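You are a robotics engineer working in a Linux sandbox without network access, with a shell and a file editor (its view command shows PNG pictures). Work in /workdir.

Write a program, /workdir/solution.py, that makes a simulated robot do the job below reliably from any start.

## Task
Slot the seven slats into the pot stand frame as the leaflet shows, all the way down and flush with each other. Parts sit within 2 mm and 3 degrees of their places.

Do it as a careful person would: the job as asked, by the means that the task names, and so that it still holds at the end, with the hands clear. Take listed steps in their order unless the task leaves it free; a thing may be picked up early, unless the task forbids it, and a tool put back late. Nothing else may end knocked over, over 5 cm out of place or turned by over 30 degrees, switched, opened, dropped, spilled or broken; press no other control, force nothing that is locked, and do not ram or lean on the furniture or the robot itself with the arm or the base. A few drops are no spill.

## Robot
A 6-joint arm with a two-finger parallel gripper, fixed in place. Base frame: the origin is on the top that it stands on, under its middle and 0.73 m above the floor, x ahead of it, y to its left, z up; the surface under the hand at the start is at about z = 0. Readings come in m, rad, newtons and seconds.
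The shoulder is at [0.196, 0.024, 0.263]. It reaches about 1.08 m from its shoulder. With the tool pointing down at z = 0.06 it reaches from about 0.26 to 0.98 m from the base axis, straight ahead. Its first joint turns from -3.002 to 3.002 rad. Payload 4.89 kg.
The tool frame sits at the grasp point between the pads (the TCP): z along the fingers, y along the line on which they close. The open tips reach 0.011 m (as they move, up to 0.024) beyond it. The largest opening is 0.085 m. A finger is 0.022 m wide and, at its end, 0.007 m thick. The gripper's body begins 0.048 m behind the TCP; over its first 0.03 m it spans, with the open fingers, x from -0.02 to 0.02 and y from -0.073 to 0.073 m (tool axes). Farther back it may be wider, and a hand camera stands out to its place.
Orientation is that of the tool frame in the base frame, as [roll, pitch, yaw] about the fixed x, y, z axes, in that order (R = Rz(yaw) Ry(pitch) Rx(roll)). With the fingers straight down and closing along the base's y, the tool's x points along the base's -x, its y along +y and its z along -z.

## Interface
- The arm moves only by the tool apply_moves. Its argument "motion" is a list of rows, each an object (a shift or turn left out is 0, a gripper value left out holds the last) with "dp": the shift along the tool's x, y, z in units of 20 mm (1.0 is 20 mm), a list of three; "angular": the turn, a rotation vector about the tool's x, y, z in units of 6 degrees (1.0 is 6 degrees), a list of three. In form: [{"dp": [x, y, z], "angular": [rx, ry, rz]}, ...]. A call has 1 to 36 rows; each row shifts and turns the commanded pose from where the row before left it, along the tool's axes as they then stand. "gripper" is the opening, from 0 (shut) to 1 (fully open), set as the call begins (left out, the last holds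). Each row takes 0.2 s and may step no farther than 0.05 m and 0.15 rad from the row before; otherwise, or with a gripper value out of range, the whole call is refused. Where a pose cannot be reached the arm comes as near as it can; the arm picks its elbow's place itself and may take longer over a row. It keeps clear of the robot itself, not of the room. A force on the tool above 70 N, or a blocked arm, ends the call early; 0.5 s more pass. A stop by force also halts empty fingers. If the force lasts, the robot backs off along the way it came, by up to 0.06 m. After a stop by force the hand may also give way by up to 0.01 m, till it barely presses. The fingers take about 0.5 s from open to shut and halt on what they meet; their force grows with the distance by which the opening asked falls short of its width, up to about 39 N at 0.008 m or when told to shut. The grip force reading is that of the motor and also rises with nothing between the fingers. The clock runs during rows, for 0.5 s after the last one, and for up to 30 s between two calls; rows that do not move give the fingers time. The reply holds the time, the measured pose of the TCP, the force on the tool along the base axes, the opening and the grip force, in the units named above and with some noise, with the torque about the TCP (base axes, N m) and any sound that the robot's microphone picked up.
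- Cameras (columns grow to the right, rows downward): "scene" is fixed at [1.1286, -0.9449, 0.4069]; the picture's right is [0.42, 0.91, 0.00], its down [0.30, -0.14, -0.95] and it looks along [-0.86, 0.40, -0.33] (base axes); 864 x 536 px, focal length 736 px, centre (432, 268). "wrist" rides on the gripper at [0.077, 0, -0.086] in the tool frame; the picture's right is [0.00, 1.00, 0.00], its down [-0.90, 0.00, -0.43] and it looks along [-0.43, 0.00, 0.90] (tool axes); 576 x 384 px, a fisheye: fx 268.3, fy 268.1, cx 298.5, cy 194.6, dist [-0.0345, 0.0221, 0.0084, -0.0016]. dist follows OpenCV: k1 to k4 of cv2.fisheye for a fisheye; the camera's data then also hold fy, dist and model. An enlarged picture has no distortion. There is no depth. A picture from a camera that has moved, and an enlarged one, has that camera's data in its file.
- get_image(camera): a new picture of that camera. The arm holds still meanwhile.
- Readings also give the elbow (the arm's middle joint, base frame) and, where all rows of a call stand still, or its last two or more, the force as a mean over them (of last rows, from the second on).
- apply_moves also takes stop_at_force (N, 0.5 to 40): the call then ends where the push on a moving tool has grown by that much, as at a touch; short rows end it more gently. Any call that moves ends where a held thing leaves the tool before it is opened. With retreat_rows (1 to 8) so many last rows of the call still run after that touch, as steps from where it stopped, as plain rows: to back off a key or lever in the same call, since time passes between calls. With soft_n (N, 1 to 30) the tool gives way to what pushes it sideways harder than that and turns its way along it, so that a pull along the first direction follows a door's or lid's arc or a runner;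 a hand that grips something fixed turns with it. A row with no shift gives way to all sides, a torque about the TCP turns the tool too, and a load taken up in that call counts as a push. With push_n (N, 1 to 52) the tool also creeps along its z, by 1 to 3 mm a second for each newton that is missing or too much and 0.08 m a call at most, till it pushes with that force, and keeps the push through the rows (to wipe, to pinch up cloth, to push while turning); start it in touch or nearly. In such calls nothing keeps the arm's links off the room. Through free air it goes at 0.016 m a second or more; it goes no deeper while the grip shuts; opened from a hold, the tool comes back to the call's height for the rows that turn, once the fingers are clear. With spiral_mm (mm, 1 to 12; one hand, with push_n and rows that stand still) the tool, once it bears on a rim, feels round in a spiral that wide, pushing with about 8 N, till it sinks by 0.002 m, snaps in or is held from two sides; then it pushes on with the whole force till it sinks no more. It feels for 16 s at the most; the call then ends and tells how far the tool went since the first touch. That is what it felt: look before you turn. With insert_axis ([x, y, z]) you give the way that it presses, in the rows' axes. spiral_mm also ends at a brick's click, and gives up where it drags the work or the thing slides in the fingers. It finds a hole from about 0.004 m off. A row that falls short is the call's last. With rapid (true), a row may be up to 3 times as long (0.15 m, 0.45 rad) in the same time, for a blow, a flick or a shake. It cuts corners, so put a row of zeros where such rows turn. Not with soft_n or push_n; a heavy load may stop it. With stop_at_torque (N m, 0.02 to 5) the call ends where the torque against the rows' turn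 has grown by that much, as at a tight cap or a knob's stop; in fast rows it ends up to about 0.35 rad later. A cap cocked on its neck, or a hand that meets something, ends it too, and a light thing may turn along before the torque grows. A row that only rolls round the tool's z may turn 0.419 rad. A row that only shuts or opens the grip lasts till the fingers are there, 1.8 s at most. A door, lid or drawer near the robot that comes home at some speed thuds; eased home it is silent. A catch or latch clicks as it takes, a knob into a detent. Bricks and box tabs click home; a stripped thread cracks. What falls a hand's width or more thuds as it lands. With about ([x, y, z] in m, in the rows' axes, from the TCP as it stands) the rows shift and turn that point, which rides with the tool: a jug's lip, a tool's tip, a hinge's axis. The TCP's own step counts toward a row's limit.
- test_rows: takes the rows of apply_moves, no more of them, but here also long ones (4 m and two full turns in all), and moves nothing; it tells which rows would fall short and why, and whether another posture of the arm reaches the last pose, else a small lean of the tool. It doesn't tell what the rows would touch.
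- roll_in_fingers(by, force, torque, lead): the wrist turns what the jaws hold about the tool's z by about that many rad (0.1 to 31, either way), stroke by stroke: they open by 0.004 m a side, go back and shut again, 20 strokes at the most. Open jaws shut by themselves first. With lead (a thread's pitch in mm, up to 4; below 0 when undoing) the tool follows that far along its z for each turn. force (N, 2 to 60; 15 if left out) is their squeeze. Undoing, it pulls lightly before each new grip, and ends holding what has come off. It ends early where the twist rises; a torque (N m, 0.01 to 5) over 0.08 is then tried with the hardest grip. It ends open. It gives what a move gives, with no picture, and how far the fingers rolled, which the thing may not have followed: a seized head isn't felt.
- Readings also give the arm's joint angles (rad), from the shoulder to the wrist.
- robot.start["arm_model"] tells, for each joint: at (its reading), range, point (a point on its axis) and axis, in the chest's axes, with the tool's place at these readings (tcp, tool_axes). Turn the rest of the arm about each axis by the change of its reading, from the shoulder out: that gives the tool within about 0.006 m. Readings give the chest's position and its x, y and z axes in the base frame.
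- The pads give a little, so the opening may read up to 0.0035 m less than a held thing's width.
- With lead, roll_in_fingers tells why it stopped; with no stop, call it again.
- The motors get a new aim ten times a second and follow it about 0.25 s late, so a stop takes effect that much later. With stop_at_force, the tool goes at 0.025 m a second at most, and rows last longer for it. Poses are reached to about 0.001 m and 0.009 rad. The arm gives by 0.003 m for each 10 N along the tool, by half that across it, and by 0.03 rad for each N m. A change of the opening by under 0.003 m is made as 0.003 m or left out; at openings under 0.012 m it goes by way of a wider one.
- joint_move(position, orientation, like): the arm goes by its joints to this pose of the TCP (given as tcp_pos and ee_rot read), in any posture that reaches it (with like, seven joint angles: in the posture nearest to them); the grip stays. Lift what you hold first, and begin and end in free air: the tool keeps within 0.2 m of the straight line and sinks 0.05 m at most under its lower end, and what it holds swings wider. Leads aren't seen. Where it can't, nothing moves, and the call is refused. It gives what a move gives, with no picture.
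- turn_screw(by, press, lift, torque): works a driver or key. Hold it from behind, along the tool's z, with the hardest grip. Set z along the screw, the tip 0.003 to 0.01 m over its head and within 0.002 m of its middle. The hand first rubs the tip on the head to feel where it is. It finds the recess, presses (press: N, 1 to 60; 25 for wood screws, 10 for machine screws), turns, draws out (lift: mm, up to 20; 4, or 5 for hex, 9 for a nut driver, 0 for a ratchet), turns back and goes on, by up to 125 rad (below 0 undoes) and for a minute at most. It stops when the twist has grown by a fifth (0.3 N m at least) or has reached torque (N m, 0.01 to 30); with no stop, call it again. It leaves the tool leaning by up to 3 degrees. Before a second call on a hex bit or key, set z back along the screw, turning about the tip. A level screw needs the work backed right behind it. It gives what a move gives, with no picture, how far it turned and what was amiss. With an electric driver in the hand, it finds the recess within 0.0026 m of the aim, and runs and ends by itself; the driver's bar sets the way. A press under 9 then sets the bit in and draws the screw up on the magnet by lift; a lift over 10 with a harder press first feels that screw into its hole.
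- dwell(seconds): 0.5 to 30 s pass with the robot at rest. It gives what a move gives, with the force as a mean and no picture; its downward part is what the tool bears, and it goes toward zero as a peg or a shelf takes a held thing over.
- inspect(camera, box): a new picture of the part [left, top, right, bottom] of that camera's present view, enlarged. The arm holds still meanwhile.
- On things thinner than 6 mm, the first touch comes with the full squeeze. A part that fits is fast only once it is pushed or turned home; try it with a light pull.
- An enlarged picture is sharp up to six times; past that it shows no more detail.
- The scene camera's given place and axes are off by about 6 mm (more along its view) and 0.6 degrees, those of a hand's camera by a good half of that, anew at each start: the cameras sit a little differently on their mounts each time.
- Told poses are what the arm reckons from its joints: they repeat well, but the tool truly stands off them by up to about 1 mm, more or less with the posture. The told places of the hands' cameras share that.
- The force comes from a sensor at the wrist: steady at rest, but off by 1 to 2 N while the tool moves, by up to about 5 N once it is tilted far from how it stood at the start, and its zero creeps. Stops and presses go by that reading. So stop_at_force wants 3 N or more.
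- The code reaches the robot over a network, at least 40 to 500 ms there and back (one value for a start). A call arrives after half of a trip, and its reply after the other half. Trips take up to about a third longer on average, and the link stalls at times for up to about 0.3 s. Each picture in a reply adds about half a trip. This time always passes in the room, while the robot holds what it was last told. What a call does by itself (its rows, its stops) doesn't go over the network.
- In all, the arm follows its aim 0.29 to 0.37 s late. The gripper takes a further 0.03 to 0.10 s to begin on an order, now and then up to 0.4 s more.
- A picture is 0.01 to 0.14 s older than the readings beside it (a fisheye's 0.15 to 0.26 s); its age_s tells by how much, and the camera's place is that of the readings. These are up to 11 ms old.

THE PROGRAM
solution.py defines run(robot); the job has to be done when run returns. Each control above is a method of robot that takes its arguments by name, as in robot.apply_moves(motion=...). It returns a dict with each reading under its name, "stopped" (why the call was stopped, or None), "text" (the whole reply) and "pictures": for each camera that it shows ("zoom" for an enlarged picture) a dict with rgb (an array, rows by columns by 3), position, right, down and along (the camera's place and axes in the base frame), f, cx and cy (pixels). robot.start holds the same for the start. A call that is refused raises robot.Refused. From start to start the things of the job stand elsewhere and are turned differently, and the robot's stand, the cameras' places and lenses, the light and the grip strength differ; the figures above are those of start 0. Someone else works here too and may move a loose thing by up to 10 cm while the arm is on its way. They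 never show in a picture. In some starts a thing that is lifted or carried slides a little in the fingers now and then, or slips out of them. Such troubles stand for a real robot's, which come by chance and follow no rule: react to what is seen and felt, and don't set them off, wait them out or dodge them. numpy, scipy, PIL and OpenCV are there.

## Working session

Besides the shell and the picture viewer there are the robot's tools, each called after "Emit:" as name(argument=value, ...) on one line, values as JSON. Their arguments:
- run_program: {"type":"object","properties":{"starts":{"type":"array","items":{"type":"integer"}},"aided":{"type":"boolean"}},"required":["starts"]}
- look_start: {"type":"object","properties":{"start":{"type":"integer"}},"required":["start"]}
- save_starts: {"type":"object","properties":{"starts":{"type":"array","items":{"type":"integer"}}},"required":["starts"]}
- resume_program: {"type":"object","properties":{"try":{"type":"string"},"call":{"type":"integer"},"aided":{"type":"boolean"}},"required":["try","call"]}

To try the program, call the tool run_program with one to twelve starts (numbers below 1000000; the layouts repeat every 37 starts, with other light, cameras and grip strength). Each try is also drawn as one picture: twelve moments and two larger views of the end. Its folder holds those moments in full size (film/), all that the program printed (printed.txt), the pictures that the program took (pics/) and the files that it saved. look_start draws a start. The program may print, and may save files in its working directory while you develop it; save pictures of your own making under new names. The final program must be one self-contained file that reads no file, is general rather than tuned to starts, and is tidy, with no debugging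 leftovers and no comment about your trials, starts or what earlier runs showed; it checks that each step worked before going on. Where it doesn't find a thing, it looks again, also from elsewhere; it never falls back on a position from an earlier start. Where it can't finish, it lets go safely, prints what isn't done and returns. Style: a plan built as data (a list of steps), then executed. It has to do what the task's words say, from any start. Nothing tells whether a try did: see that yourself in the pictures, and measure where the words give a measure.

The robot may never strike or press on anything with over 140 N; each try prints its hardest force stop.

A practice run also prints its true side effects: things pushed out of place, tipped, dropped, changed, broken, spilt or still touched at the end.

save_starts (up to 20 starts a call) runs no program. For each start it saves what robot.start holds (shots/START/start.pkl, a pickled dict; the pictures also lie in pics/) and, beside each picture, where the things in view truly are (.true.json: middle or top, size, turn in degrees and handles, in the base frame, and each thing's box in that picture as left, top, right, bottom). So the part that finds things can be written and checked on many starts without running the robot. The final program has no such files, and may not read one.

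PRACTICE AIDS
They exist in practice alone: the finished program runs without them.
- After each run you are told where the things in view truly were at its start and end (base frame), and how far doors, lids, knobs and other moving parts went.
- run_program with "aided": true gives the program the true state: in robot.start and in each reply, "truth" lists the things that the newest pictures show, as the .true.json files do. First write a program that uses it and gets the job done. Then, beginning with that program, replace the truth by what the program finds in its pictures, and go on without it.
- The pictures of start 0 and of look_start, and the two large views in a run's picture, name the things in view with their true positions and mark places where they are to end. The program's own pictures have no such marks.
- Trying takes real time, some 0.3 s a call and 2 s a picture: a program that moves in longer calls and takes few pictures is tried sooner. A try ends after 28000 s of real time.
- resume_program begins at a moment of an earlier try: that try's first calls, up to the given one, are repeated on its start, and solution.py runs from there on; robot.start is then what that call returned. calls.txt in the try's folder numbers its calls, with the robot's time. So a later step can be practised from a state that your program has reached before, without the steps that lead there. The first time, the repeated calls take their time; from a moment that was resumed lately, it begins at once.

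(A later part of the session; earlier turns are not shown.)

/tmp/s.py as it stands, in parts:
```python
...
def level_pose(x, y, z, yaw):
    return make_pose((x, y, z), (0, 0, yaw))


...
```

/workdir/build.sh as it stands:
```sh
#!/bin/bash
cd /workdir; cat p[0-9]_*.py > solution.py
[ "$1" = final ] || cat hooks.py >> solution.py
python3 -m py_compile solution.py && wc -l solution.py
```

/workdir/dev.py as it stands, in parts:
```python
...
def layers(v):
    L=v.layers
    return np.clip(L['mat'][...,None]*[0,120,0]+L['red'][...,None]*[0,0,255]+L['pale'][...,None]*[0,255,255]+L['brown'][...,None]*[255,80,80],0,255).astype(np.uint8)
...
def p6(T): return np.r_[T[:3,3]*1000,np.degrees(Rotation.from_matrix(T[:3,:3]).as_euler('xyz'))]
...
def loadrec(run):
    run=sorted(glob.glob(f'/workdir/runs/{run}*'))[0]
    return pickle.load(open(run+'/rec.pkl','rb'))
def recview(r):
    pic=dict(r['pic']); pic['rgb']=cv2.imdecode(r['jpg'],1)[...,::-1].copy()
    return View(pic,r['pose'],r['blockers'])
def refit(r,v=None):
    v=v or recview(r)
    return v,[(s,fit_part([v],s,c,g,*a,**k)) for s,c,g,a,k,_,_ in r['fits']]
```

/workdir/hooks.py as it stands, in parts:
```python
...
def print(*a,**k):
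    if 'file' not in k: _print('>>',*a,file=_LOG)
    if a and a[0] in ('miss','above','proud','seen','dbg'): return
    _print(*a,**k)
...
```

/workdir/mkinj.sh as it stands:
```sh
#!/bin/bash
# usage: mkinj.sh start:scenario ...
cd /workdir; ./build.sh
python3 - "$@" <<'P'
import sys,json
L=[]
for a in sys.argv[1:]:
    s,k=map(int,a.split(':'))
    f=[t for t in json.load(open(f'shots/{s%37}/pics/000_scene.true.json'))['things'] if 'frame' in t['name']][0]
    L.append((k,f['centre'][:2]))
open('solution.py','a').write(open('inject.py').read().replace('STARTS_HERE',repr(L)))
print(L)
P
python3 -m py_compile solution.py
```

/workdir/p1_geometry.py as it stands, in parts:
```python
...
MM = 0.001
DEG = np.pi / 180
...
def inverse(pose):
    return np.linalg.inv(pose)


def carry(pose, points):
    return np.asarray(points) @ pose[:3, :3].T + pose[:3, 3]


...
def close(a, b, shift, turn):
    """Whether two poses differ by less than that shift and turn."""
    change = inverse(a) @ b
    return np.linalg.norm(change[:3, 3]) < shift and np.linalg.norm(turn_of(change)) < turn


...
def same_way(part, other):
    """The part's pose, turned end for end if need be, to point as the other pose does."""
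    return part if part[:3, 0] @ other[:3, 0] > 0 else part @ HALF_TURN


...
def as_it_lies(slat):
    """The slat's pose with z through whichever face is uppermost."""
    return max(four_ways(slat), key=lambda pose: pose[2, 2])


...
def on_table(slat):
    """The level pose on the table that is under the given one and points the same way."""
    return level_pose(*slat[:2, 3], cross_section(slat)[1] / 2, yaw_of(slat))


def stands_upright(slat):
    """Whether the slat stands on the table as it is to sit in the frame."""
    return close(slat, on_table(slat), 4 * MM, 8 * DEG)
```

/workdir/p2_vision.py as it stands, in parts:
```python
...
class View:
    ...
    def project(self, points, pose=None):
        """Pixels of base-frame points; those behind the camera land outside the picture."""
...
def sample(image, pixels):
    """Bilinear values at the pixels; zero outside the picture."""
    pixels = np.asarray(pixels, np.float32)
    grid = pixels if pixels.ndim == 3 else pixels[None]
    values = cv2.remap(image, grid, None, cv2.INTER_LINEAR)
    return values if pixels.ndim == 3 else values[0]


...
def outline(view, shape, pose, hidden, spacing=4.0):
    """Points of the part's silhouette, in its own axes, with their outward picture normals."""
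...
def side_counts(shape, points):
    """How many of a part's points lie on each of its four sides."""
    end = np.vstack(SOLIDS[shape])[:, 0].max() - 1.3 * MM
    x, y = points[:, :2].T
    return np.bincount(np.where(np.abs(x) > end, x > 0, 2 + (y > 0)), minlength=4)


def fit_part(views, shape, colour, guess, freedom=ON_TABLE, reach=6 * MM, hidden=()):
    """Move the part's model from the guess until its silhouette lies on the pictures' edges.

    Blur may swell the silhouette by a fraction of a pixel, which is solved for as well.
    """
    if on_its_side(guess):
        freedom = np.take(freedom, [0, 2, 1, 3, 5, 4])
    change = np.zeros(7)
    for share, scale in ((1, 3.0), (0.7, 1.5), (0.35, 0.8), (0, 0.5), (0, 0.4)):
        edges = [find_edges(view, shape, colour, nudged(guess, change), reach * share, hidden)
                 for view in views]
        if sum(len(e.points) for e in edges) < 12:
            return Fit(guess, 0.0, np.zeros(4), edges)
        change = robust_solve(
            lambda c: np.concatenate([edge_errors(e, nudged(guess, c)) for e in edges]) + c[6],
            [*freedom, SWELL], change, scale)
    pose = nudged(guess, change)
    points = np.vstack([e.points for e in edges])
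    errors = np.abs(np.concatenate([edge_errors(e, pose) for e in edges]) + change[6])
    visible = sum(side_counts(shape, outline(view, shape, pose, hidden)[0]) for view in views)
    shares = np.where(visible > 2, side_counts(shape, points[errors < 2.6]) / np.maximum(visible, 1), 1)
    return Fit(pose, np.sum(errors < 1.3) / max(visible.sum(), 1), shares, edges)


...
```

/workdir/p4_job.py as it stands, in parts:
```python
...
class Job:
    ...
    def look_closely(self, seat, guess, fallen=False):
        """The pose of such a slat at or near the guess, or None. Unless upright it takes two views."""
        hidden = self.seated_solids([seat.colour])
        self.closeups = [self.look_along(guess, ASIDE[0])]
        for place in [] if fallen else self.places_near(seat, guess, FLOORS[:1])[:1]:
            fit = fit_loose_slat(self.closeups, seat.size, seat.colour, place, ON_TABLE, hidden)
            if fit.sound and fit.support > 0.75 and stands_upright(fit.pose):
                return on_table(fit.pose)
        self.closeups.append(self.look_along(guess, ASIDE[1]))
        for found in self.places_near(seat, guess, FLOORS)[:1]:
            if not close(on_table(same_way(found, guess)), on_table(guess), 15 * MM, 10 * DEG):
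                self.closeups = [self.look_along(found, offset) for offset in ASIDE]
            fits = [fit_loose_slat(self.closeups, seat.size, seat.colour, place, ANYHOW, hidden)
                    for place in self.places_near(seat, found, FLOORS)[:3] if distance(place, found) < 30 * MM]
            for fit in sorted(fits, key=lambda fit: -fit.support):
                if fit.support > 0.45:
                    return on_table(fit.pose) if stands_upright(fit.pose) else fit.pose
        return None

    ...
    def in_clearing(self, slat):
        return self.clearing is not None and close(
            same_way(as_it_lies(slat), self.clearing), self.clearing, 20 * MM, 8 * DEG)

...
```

```bash
cd /workdir && cat dev.py | head -70; cat t20.py; n=$(grep -n "view 19" runs/024_start14/log.txt | head -1 | cut -d: -f1); sed -n "$n,+36p" runs/024_start14/log.txt | grep "fit " | cut -c1-220
```

```text
import pickle,json,glob,os,sys,time
import numpy as np
np.set_printoptions(suppress=True,precision=2,linewidth=200)
for f in sorted(glob.glob('/workdir/p[0-9]_*.py')): exec(compile(open(f).read(),f,'exec'))
def draw(view,fits,k=1):
    im=cv2.resize(view.rgb[...,::-1].astype(np.uint8),None,fx=k,fy=k,interpolation=cv2.INTER_CUBIC)
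    for shape,fit in fits:
        pts,_=outline(view,shape,fit.pose,())
        if len(pts):
            for p in (view.project(carry(fit.pose,pts))+.5)*k-.5: cv2.circle(im,tuple(np.round(p*16).astype(int)),8,(0,255,255),-1,shift=4)
        for e in fit.edges:
            if e.view is view and len(e.points):
                er=edge_errors(e,fit.pose)
                for p,r in zip((e.pixels+.5)*k-.5,er): cv2.circle(im,tuple(np.round(p*16).astype(int)),10,(255,0,0) if abs(r)<1.3 else (255,0,255),-1,shift=4)
    return im
def layers(v):
    L=v.layers
    return np.clip(L['mat'][...,None]*[0,120,0]+L['red'][...,None]*[0,0,255]+L['pale'][...,None]*[0,255,255]+L['brown'][...,None]*[255,80,80],0,255).astype(np.uint8)
def mosaic(ims,n,name='/workdir/viz/a.png',s=1):
    h=max(i.shape[0] for i in ims); w=max(i.shape[1] for i in ims)
    ims=[cv2.copyMakeBorder(i,0,h-i.shape[0],0,w-i.shape[1],0) for i in ims]
    while len(ims)%n: ims.append(np.zeros_like(ims[0]))
    o=np.vstack([np.hstack(ims[i:i+n]) for i in range(0,len(ims),n)])
    cv2.imwrite(name,o if s==1 else cv2.resize(o,None,fx=s,fy=s,interpolation=cv2.INTER_AREA))
def p6(T): return np.r_[T[:3,3]*1000,np.degrees(Rotation.from_matrix(T[:3,:3]).as_euler('xyz'))]
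def loadpic(path):
    d=json.load(open(path.replace('.png','.json'))); d['rgb']=cv2.imread(path)[...,::-1].copy(); return d
def loadrec(run):
    run=sorted(glob.glob(f'/workdir/runs/{run}*'))[0]
    return pickle.load(open(run+'/rec.pkl','rb'))
def recview(r):
    pic=dict(r['pic']); pic['rgb']=cv2.imdecode(r['jpg'],1)[...,::-1].copy()
    return View(pic,r['pose'],r['blockers'])
def refit(r,v=None):
    v=v or recview(r)
    return v,[(s,fit_part([v],s,c,g,*a,**k)) for s,c,g,a,k,_,_ in r['fits']]
from dev import *
ims=[]
for a in sys.argv[1:]:
    run,n,*k=a.split(':'); r=loadrec(run)[int(n)]; v=recview(r)
    fs=[r['fits'][int(i)] for i in k]
    f=[(s,Fit(p,sup,None,[find_edges(v,s,c,p,0,kw.get('hidden',()))])) for s,c,g,aa,kw,p,sup in fs]
    K=float(os.environ.get('K',1.2))
    ims+= [draw(v,f,K),cv2.resize(layers(v),None,fx=K,fy=K)]
mosaic(ims,int(os.environ.get('N',2)))
    fit fit_loose_slat long red sup 0.60 [0.   1.   0.2  0.98] n 246 at [ 473.04 -435.39   19.77    6.95    0.24  148.88] chg [ 1.81 -0.75  9.77  6.95  0.24  0.88]
    fit fit_loose_slat long red sup 0.93 [1.   1.   0.94 1.01] n 307 at [ 474.1  -432.38    8.93   81.14    0.09  148.91] chg [ 2.5   2.93  3.86 -8.86  0.91 -0.09]
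    fit fit_loose_slat long red sup 0.56 [0.11 1.   0.83 0.37] n 233 at [ 473.46 -435.08   17.53 -175.19   -0.14  148.9 ] chg [ 1.62  1.24 -7.53  4.81  0.14 -0.9 ]
    fit fit_loose_slat long red sup 0.65 [1.   1.   0.73 0.7 ] n 232 at [ 474.26 -432.77    6.52  -92.78    0.17  148.95] chg [ 2.17 -0.52 -3.62 -2.78 -0.95  0.17]
    fit <lambda> long red sup 0.74 [0.   1.   0.49 1.  ] n 135 at [ 473.23 -435.29   19.18    6.95    0.24  148.89] chg [-0.11 -0.25 -0.56 -0.    0.    0.01]
    fit <lambda> long red sup 0.93 [1.   1.   0.99 1.  ] n 156 at [ 474.42 -432.16    8.03   81.14    0.09  148.89] chg [-0.16 -0.94  0.21  0.   -0.02  0.  ]
    fit <lambda> long red sup 0.67 [0.   1.   0.61 0.77] n 120 at [ 473.5  -435.14   17.63 -175.19   -0.15  148.92] chg [-0.07 -0.04 -0.09  0.    0.   -0.01]
    fit <lambda> long red sup 0.53 [1.   1.   0.78 0.35] n 118 at [ 474.31 -432.94    6.49  -92.78    0.17  148.88] chg [-0.13  0.02  0.12 -0.    0.07 -0.  ]
    fit fit_loose_slat long red sup 0.60 [0.   1.   0.2  0.98] n 246 at [ 473.04 -435.39   19.77    6.95    0.25  148.88] chg [-5.4  -0.54 -4.23  6.95  0.25  0.88]
    fit fit_loose_slat long red sup 0.93 [1.   1.   0.94 1.01] n 307 at [ 474.1  -432.38    8.98   81.15    0.03  148.9 ] chg [ -4.7  -11.02   3.66  -8.85   0.9   -0.03]
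    fit fit_loose_slat long red sup 0.56 [0.11 1.   0.83 0.37] n 233 at [ 473.45 -435.09   17.57 -175.1    -0.15  148.91] chg [-5.59  1.01  6.43  4.9   0.15 -0.91]
    fit fit_loose_slat long red sup 0.65 [1.   1.   0.72 0.71] n 232 at [ 474.25 -432.76    6.55  -92.85    0.17  148.95] chg [-5.03 13.45 -3.41 -2.86 -0.95  0.17]
    fit <lambda> long red sup 0.74 [0.   1.   0.49 1.  ] n 135 at [ 473.23 -435.29   19.19    6.95    0.25  148.89] chg [-0.11 -0.25 -0.56 -0.    0.    0.01]
    fit <lambda> long red sup 0.94 [1.   1.   0.99 1.  ] n 156 at [ 474.41 -432.17    8.09   81.15    0.03  148.91] chg [-0.16 -0.94  0.2   0.    0.01 -0.  ]
    fit <lambda> long red sup 0.67 [0.   1.   0.61 0.77] n 122 at [ 473.5  -435.14   17.65 -175.1    -0.15  148.92] chg [-0.07 -0.03 -0.07  0.    0.   -0.02]
    fit <lambda> long red sup 0.53 [1.   1.   0.78 0.42] n 118 at [ 474.3  -432.92    6.53  -92.85    0.17  148.88] chg [-0.13  0.01  0.11  0.    0.07  0.  ]
    fit pick long red sup 0.90 [1.   1.   0.98 0.99] n 192 at [ 474.06 -432.32    6.84   81.15    0.02  148.8 ] chg [ 0.07 -2.12 -0.3   0.   -0.1   0.  ]
```

```bash
cd /workdir && python3 t20.py 024_start14:18:1 024_start14:19:1 024_start3:22:0
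```

```text
(no output)
```

View /workdir/viz/a.png

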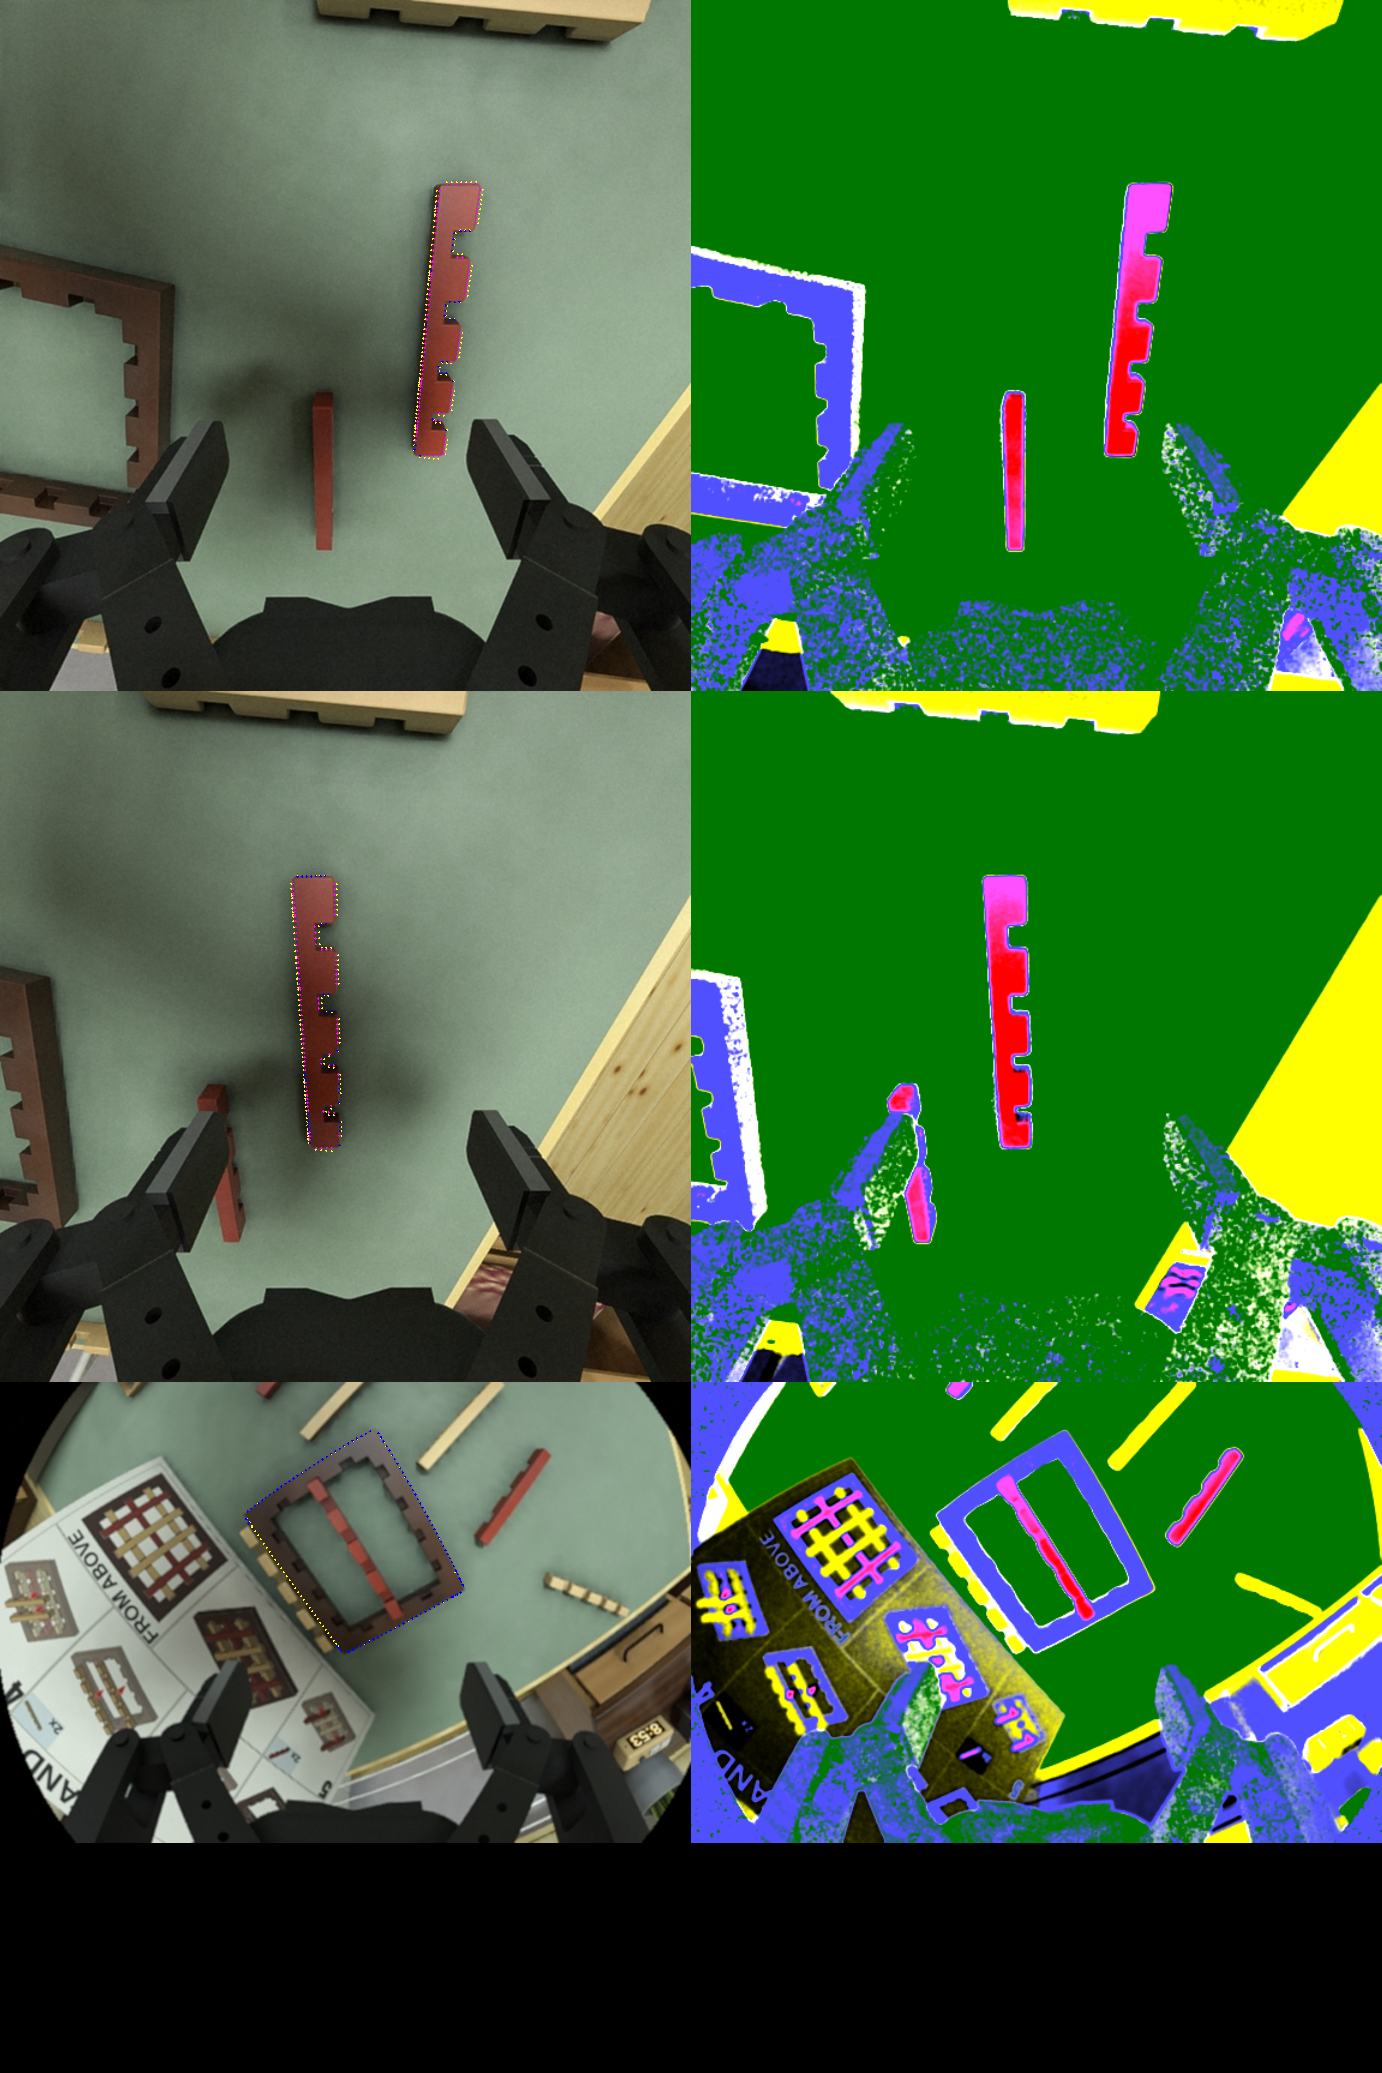

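```bash
cd /workdir && mkdir -p bak && cp p[1-4]_*.py bak/ && python3 - <<'P'
import re
def sub(f,a,b):
    s=open(f).read(); assert s.count(a)==1,(f,a,s.count(a)); open(f,'w').write(s.replace(a,b))
sub('p1_geometry.py','''def stands_upright(slat):
    """Whether the slat stands on the table as it is to sit in the frame."""
    return close(slat, on_table(slat), 4 * MM, 8 * DEG)
''','''def at_rest(slat):
    """The slat's measured pose, laid flat on the table unless something can be propping it up."""
    lying, flat = as_it_lies(slat), on_table(slat)
    if abs(slat[2, 0]) < 3 * DEG and close(lying, flat, 5 * MM, 20 * DEG):
        return flat @ inverse(lying) @ slat
    return slat


def stands_upright(slat):
    """Whether the slat stands on the table as it is to sit in the frame."""
    return close(slat, on_table(slat), 4 * MM, 8 * DEG)
''')
sub('p2_vision.py','''def fit_part(views,''','''def points_on_show(view, shape, pose, hidden):
    """The silhouette's points that ought to be found; the frame's are not where a slat lies against it."""
    points, normals = outline(view, shape, pose, hidden)
    if shape != "frame" or not len(points):
        return points
    beyond = view.project(carry(pose, points)) + 4 * normals
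    return points[sample(view.layers["red"] + view.layers["pale"], beyond) < 0.5]


def fit_part(views,''')
sub('p2_vision.py','side_counts(shape, outline(view, shape, pose, hidden)[0]) for view','side_counts(shape, points_on_show(view, shape, pose, hidden)) for view')
sub('p4_job.py','''                    return on_table(fit.pose) if stands_upright(fit.pose) else fit.pose
''','''                    return at_rest(fit.pose)
''')
sub('p4_job.py','''same_way(as_it_lies(slat), self.clearing), self.clearing, 20 * MM, 8 * DEG)''','''same_way(on_table(slat), self.clearing), self.clearing, 20 * MM, 8 * DEG)''')
P
cat > t28.py <<'P'
from dev import *
R=loadrec('024_start3')
for n in (22,24,25,26):
    v,fs=refit(R[n]); print(n,[(round(f.support,2),f.sides,f.sound) for s,f in fs])
R=loadrec('024_start14')
p=R[19]['fits'][1][5]; print(p6(p),p6(at_rest(p)))
# regression: all frame fits in some normal runs
for run in ('023_start22','023_start25','023_start33'):
    R=loadrec(run); out=[]
    for n,r in enumerate(R):
        for s,c,g,a,k,pose,sup in r['fits']:
            if s=='frame':
                f=fit_part([recview(r)],s,c,g,*a,**k); out.append((n,round(float(sup),2),round(float(f.support),2),bool(f.sound)))
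    print(run,out)
P
python3 t28.py; grep -l "frame is no longer" runs/*/printed.txt
```

```text
22 [(np.float64(1.0), array([1., 1., 1., 1.]), np.True_)]
24 [(np.float64(1.0), array([1. , 1. , 1. , 1.5]), np.True_)]
25 [(np.float64(1.01), array([1. , 1. , 1. , 1.5]), np.True_)]
26 [(np.float64(1.0), array([1., 1., 1., 1.]), np.True_)]
[ 474.1  -432.38    8.93   81.14    0.09  148.91] [ 474.1  -432.38    6.     90.      0.    148.91]
023_start22 [(1, 1.0, 1.0, True), (2, 1.0, 1.0, True), (3, 0.99, 0.99, True), (4, 1.0, 1.0, True), (5, 1.0, 1.0, True), (6, 0.95, 0.98, True), (7, 0.99, 0.99, True), (8, 1.0, 1.0, True), (11, 1.0, 1.0, True), (17, 1.0, 1.0, True), (21, 1.0, 1.0, True), (25, 1.0, 1.0, True), (29, 1.0, 1.0, True), (33, 1.0, 1.0, True), (37, 0.99, 0.99, True), (41, 0.93, 0.93, True)]
023_start25 [(1, 1.0, 1.0, True), (2, 0.99, 0.99, True), (3, 0.99, 0.99, True), (4, 1.0, 0.99, True), (5, 0.99, 0.99, True), (6, 0.99, 0.99, True), (7, 0.99, 0.99, True), (8, 1.0, 1.0, True), (11, 0.99, 0.99, True), (17, 1.0, 1.0, True), (21, 0.99, 0.99, True), (25, 0.99, 0.99, True), (29, 1.0, 1.0, True), (33, 1.0, 1.0, True), (37, 0.94, 0.94, True), (41, 0.94, 0.94, True)]
023_start33 [(1, 1.0, 1.0, True), (2, 1.0, 1.0, True), (3, 0.99, 0.99, True), (4, 1.0, 1.0, True), (5, 1.0, 1.0, True), (6, 1.0, 1.0, True), (7, 0.99, 0.99, True), (8, 0.98, 0.98, True), (11, 0.97, 0.97, True), (15, 0.93, 0.93, True), (19, 1.0, 1.0, True), (23, 1.0, 1.0, True), (27, 1.0, 1.0, True), (31, 1.0, 1.0, True), (35, 1.0, 1.0, True)]
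```

```bash
cd /workdir && cat > t29.py <<'P'
from dev import *
rng=np.random.default_rng(0); tot=0; bad=[]
for run in ('023_start22','023_start25','023_start33','023_start34','023_start36'):
    R=loadrec(run)
    for n,r in enumerate(R):
        if r['who']!='sight_seat': continue
        for s,c,g,a,k,pose,sup in r['fits']:
            if s!='frame' or sup<0.8: continue
            v=recview(r)
            for _ in range(14):
                d=rng.uniform(5,100)*MM; an=rng.uniform(0,2*np.pi); yw=rng.normal(0,5)*DEG*rng.integers(2)
                f=fit_part([v],s,c,pose@level_pose(d*np.cos(an),d*np.sin(an),0,yw),*a,**k); tot+=1
                if f.sound and not close(f.pose,pose,1*MM,0.7*DEG): bad.append((run,n,p6(inverse(pose)@f.pose),f.sides,f.support))
print(tot,len(bad)); [print(b) for b in bad]
P
python3 t29.py; ./mkinj.sh 3:0 14:1 27:5 5:2
```

```text
490 11
('023_start22', 17, array([41.6 ,  0.01,  0.  ,  0.  ,  0.  , -0.04]), array([1.  , 1.  , 0.82, 0.8 ]), np.float64(0.8071065989847716))
('023_start22', 25, array([-0.11, 71.57, -0.03,  0.  ,  0.  ,  0.18]), array([1.  , 0.91, 0.64, 1.  ]), np.float64(0.7540983606557377))
('023_start25', 29, array([-0.03, 71.04,  0.  ,  0.  ,  0.  ,  0.04]), array([0.83, 0.59, 0.54, 1.  ]), np.float64(0.6764705882352942))
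('023_start25', 41, array([ -0.  , -35.68,   0.05,   0.  ,   0.  ,   0.03]), array([0.88, 1.  , 0.78, 0.63]), np.float64(0.782258064516129))
('023_start33', 11, array([58.44,  0.  ,  0.01,  0.  ,  0.  , -0.  ]), array([1.  , 1.  , 0.84, 0.84]), np.float64(0.8431372549019608))
('023_start33', 19, array([33.07,  0.  ,  0.04,  0.  ,  0.  ,  0.01]), array([1.  , 1.  , 0.83, 1.  ]), np.float64(0.9024390243902439))
('023_start33', 19, array([44.58,  0.  ,  0.02,  0.  ,  0.  , -0.  ]), array([0.5 , 1.  , 0.86, 0.94]), np.float64(0.8888888888888888))
('023_start33', 19, array([26.02, -0.  ,  0.05,  0.  ,  0.  ,  0.  ]), array([1.  , 1.  , 0.75, 1.  ]), np.float64(0.8536585365853658))
('023_start33', 23, array([-68.01,   0.05,  -0.02,   0.  ,   0.  ,  -0.1 ]), array([1.  , 0.37, 1.  , 1.  ]), np.float64(0.8376068376068376))
('023_start33', 23, array([-0.04, 35.53, -0.04,  0.  ,  0.  ,  0.02]), array([0.79, 0.82, 0.8 , 0.6 ]), np.float64(0.7424242424242424))
('023_start33', 31, array([  0.01, -64.44,  -0.02,   0.  ,   0.  ,   0.07]), array([1.  , 0.68, 1.  , 0.33]), np.float64(0.5570469798657718))
1450 solution.py
[(0, [0.197, -0.713]), (1, [0.382, -0.665]), (5, [0.383, -0.738]), (2, [0.283, -0.724])]
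```

Emit:
run_program(starts=[3,14,27,5], aided=true)

```text
start 3: the program ran to its end; ended at 482 s after 214 calls; force stops 0; side effects: none; picture: runs/025_start3/film.png
truly, at the start (base frame, m): pot stand frame middle [0.197, -0.713, 0.01], turned 133.0 degrees; long pale slat middle [0.504, -0.7, 0.01], turned 177.0 degrees; long red slat middle [0.395, -0.85, 0.01], turned -133.0 degrees; long pale slat middle [0.408, -0.528, 0.01], turned 153.0 degrees; short red slat middle [0.106, -0.517, 0.01], turned 61.0 degrees; short pale slat middle [0.158, -0.556, 0.01], turned -120.0 degrees; short pale slat middle [0.27, -0.561, 0.01], turned -117.0 degrees; short red slat middle [0.345, -0.618, 0.01], turned -112.0 degrees; blue network plug middle [0.075, -0.326, 0.007], turned -135.0 degrees
truly, at the end (base frame, m): pot stand frame middle [0.197, -0.713, 0.01], turned 133.0 degrees; long pale slat middle [0.171, -0.737, 0.018], turned 133.0 degrees; long red slat middle [0.197, -0.713, 0.018], turned -47.0 degrees; long pale slat middle [0.103, -0.749, 0.01], turned 133.0 degrees; short red slat middle [0.106, -0.517, 0.01], turned 61.0 degrees; short pale slat middle [0.158, -0.556, 0.01], turned -120.0 degrees; short pale slat middle [0.27, -0.561, 0.01], turned -117.0 degrees; short red slat middle [0.345, -0.618, 0.01], turned -112.0 degrees; yellow network plug middle [-0.007, -0.422, 0.007], turned -135.0 degrees; blue network plug middle [0.075, -0.326, 0.007], turned -135.0 degrees; black round plug middle [-0.031, -0.281, 0.007], turned -135.0 degrees; white usb plug middle [-0.089, -0.282, 0.007], turned -135.0 degrees; wiring chart middle [-0.37, -0.455, 0.133], turned 135.0 degrees; pot stand leaflet middle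 [0.047, -0.855, 0.133], turned 136.0 degrees
truly, parts that move: alarm switch slides from 0 (shut) to 16 (open) mm: 0 at the start, 0 to 0 on the way, 0 at the end; alarm clock minute button slides from 0 (shut) to 2 (open) mm: -0 at the start, -0 to -0 on the way, -0 at the end; alarm clock hour button slides from 0 (shut) to 2 (open) mm: -0 at the start, -0 to -0 on the way, -0 at the end; music box crank turns from 0 (shut) to 360 (open) degrees: 0.1 at the start, 0.1 to 0.1 on the way, 0.1 at the end; safe three key slides from 0 (shut) to 2 (open) mm: -0 at the start, -0 to -0 on the way, -0 at the end; safe two key slides from 0 (shut) to 2 (open) mm: -0 at the start, -0 to -0 on the way, -0 at the end
slot in the long red slat: the slat is no longer where it was
slot in the long red slat: injected drop
slot in the first long pale slat: injected drop
slot in the second long pale slat: the arm was held up on its way
slot in the second long pale slat: the arm was held up on its way
slot in the second long pale slat: the arm was held up on its way
slot in the second long pale slat: the arm was held up on its way
slot in the second long pale slat: the arm was held up on its way
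slot in the second long pale slat: the arm was held up on its way
Not done: slot in the second long pale slat; slot in the first short pale slat; slot in the second short pale slat; slot in the first short red slat; slot in the second short red slat; check the finished stand

start 14: the program ran to its end; ended at 854 s after 367 calls; force stops 0; side effects: none; picture: runs/025_start14/film.png
truly, at the start (base frame, m): pot stand frame middle [0.382, -0.665, 0.01], turned 135.0 degrees; long pale slat middle [0.508, -0.812, 0.01], turned -132.0 degrees; long red slat middle [0.51, -0.719, 0.01], turned -128.0 degrees; long pale slat middle [0.604, -0.809, 0.01], turned -135.0 degrees; short red slat middle [0.297, -0.748, 0.01], turned -45.0 degrees; short pale slat middle [0.242, -0.546, 0.01], turned -49.0 degrees; short pale slat middle [0.347, -0.358, 0.01], turned -125.0 degrees; short red slat middle [0.524, -0.546, 0.01], turned 147.0 degrees; blue network plug middle [0.216, -0.326, 0.007], turned -135.0 degrees; black round plug middle [0.111, -0.281, 0.007], turned -135.0 degrees
truly, at the end (base frame, m): pot stand frame middle [0.382, -0.665, 0.01], turned 135.0 degrees; long pale slat middle [0.356, -0.691, 0.018], turned -45.0 degrees; long red slat middle [0.382, -0.665, 0.018], turned -45.0 degrees; long pale slat middle [0.407, -0.64, 0.018], turned -45.0 degrees; short red slat middle [0.343, -0.627, 0.018], turned -135.0 degrees; short pale slat middle [0.394, -0.678, 0.018], turned -135.0 degrees; short pale slat middle [0.369, -0.652, 0.018], turned -135.0 degrees; short red slat middle [0.42, -0.703, 0.018], turned 45.0 degrees; pot stand leaflet middle [0.174, -0.821, 0.133], turned 132.0 degrees; yellow network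 plug middle [0.134, -0.422, 0.007], turned -135.0 degrees; blue network plug middle [0.216, -0.326, 0.007], turned -135.0 degrees
truly, parts that move: safe three key slides from 0 (shut) to 2 (open) mm: -0 at the start, -0 to -0 on the way, -0 at the end; safe two key slides from 0 (shut) to 2 (open) mm: -0 at the start, -0 to -0 on the way, -0 at the end; safe six key slides from 0 (shut) to 2 (open) mm: -0 at the start, -0 to -0 on the way, -0 at the end
slot in the long red slat: injected drop
slot in the second long pale slat: the slat is no longer where it was
slot in the second long pale slat: injected drop
slot in the second short pale slat: the arm was held up on its way
slot in the second short red slat: injected drop
All seven slats are in the frame, pressed home and flush.

start 27: the program ran to its end; ended at 1316 s after 523 calls; force stops 0; side effects: none; picture: runs/025_start27/film.png
truly, at the start (base frame, m): pot stand frame middle [0.383, -0.738, 0.01], turned -101.0 degrees; long pale slat middle [0.637, -0.719, 0.01], turned 117.0 degrees; long red slat middle [0.57, -0.602, 0.01], turned -130.0 degrees; long pale slat middle [0.531, -0.907, 0.01], turned -141.0 degrees; short red slat middle [0.449, -0.435, 0.01], turned -98.0 degrees; short pale slat middle [0.318, -0.567, 0.01], turned 61.0 degrees; short pale slat middle [0.474, -0.525, 0.01], turned 34.0 degrees; short red slat middle [0.527, -0.546, 0.01], turned 51.0 degrees; blue network plug middle [0.251, -0.362, 0.007], turned -135.0 degrees; yellow network plug middle [0.169, -0.458, 0.007], turned -135.0 degrees; black round plug middle [0.146, -0.316, 0.007], turned -135.0 degrees; white usb plug middle [0.088, -0.317, 0.007], turned -135.0 degrees
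truly, at the end (base frame, m): pot stand frame middle [0.383, -0.738, 0.01], turned -101.0 degrees; long pale slat middle [0.348, -0.731, 0.018], turned 79.0 degrees; long red slat middle [0.383, -0.738, 0.018], turned -101.0 degrees; long pale slat middle [0.418, -0.745, 0.018], turned -101.0 degrees; short red slat middle [0.393, -0.685, 0.018], turned -11.0 degrees; short pale slat middle [0.386, -0.72, 0.018], turned 169.0 degrees; short pale slat middle [0.379, -0.756, 0.018], turned -11.0 degrees; short red slat middle [0.383, -0.736, 0.038], turned 79.0 degrees; pot stand leaflet middle [0.217, -0.901, 0.133], turned 135.0 degrees
slot in the long red slat: the slat is no longer where it was
slot in the long red slat: injected drop
slot in the first long pale slat: injected drop
slot in the first long pale slat: the slat slipped out of the fingers
slot in the first short pale slat: injected drop
slot in the second short pale slat: injected drop
slot in the second short red slat: injected drop
slot in the second short red slat: no such slat was found
slot in the second short red slat: no such slat was found
slot in the second short red slat: no such slat was found
slot in the second short red slat: no such slat was found
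slot in the second short red slat: no such slat was found
Not done: slot in the second short red slat; check the finished stand

start 5: the program ran to its end; ended at 1227 s after 495 calls; force stops 0; side effects: none; picture: runs/025_start5/film.png
truly, at the start (base frame, m): pot stand frame middle [0.283, -0.724, 0.01], turned 145.0 degrees; long pale slat middle [0.576, -0.779, 0.01], turned 150.0 degrees; long red slat middle [0.401, -0.82, 0.01], turned -135.0 degrees; long pale slat middle [0.484, -0.877, 0.01], turned -151.0 degrees; short red slat middle [0.18, -0.619, 0.01], turned 43.0 degrees; short pale slat middle [0.422, -0.574, 0.01], turned 53.0 degrees; short pale slat middle [0.334, -0.513, 0.01], turned 151.0 degrees; short red slat middle [0.503, -0.687, 0.01], turned -137.0 degrees; blue network plug middle [0.181, -0.432, 0.007], turned -135.0 degrees; yellow network plug middle [0.099, -0.529, 0.007], turned -135.0 degrees; black round plug middle [0.075, -0.387, 0.007], turned -135.0 degrees
truly, at the end (base frame, m): pot stand frame middle [0.285, -0.724, 0.01], turned 145.0 degrees; long pale slat middle [0.306, -0.694, 0.018], turned 145.0 degrees; long red slat middle [0.285, -0.724, 0.018], turned -35.0 degrees; long pale slat middle [0.264, -0.753, 0.018], turned -35.0 degrees; short red slat middle [0.329, -0.755, 0.018], turned 55.0 degrees; short pale slat middle [0.299, -0.734, 0.018], turned 55.0 degrees; short pale slat middle [0.27, -0.714, 0.018], turned 55.0 degrees; short red slat middle [0.241, -0.693, 0.018], turned -125.0 degrees; pot stand leaflet middle [0.222, -1.012, 0.133], turned 118.0 degrees; yellow network plug middle [0.099, -0.529, 0.007], turned -135.0 degrees; blue network plug middle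 [0.181, -0.432, 0.007], turned -135.0 degrees
slot in the long red slat: injected drop
slot in the first long pale slat: injected drop
slot in the first long pale slat: the slat slipped out of the fingers
slot in the first short pale slat: injected drop
slot in the first short red slat: the arm was held up on its way
All seven slats are in the frame, pressed home and flush.
```

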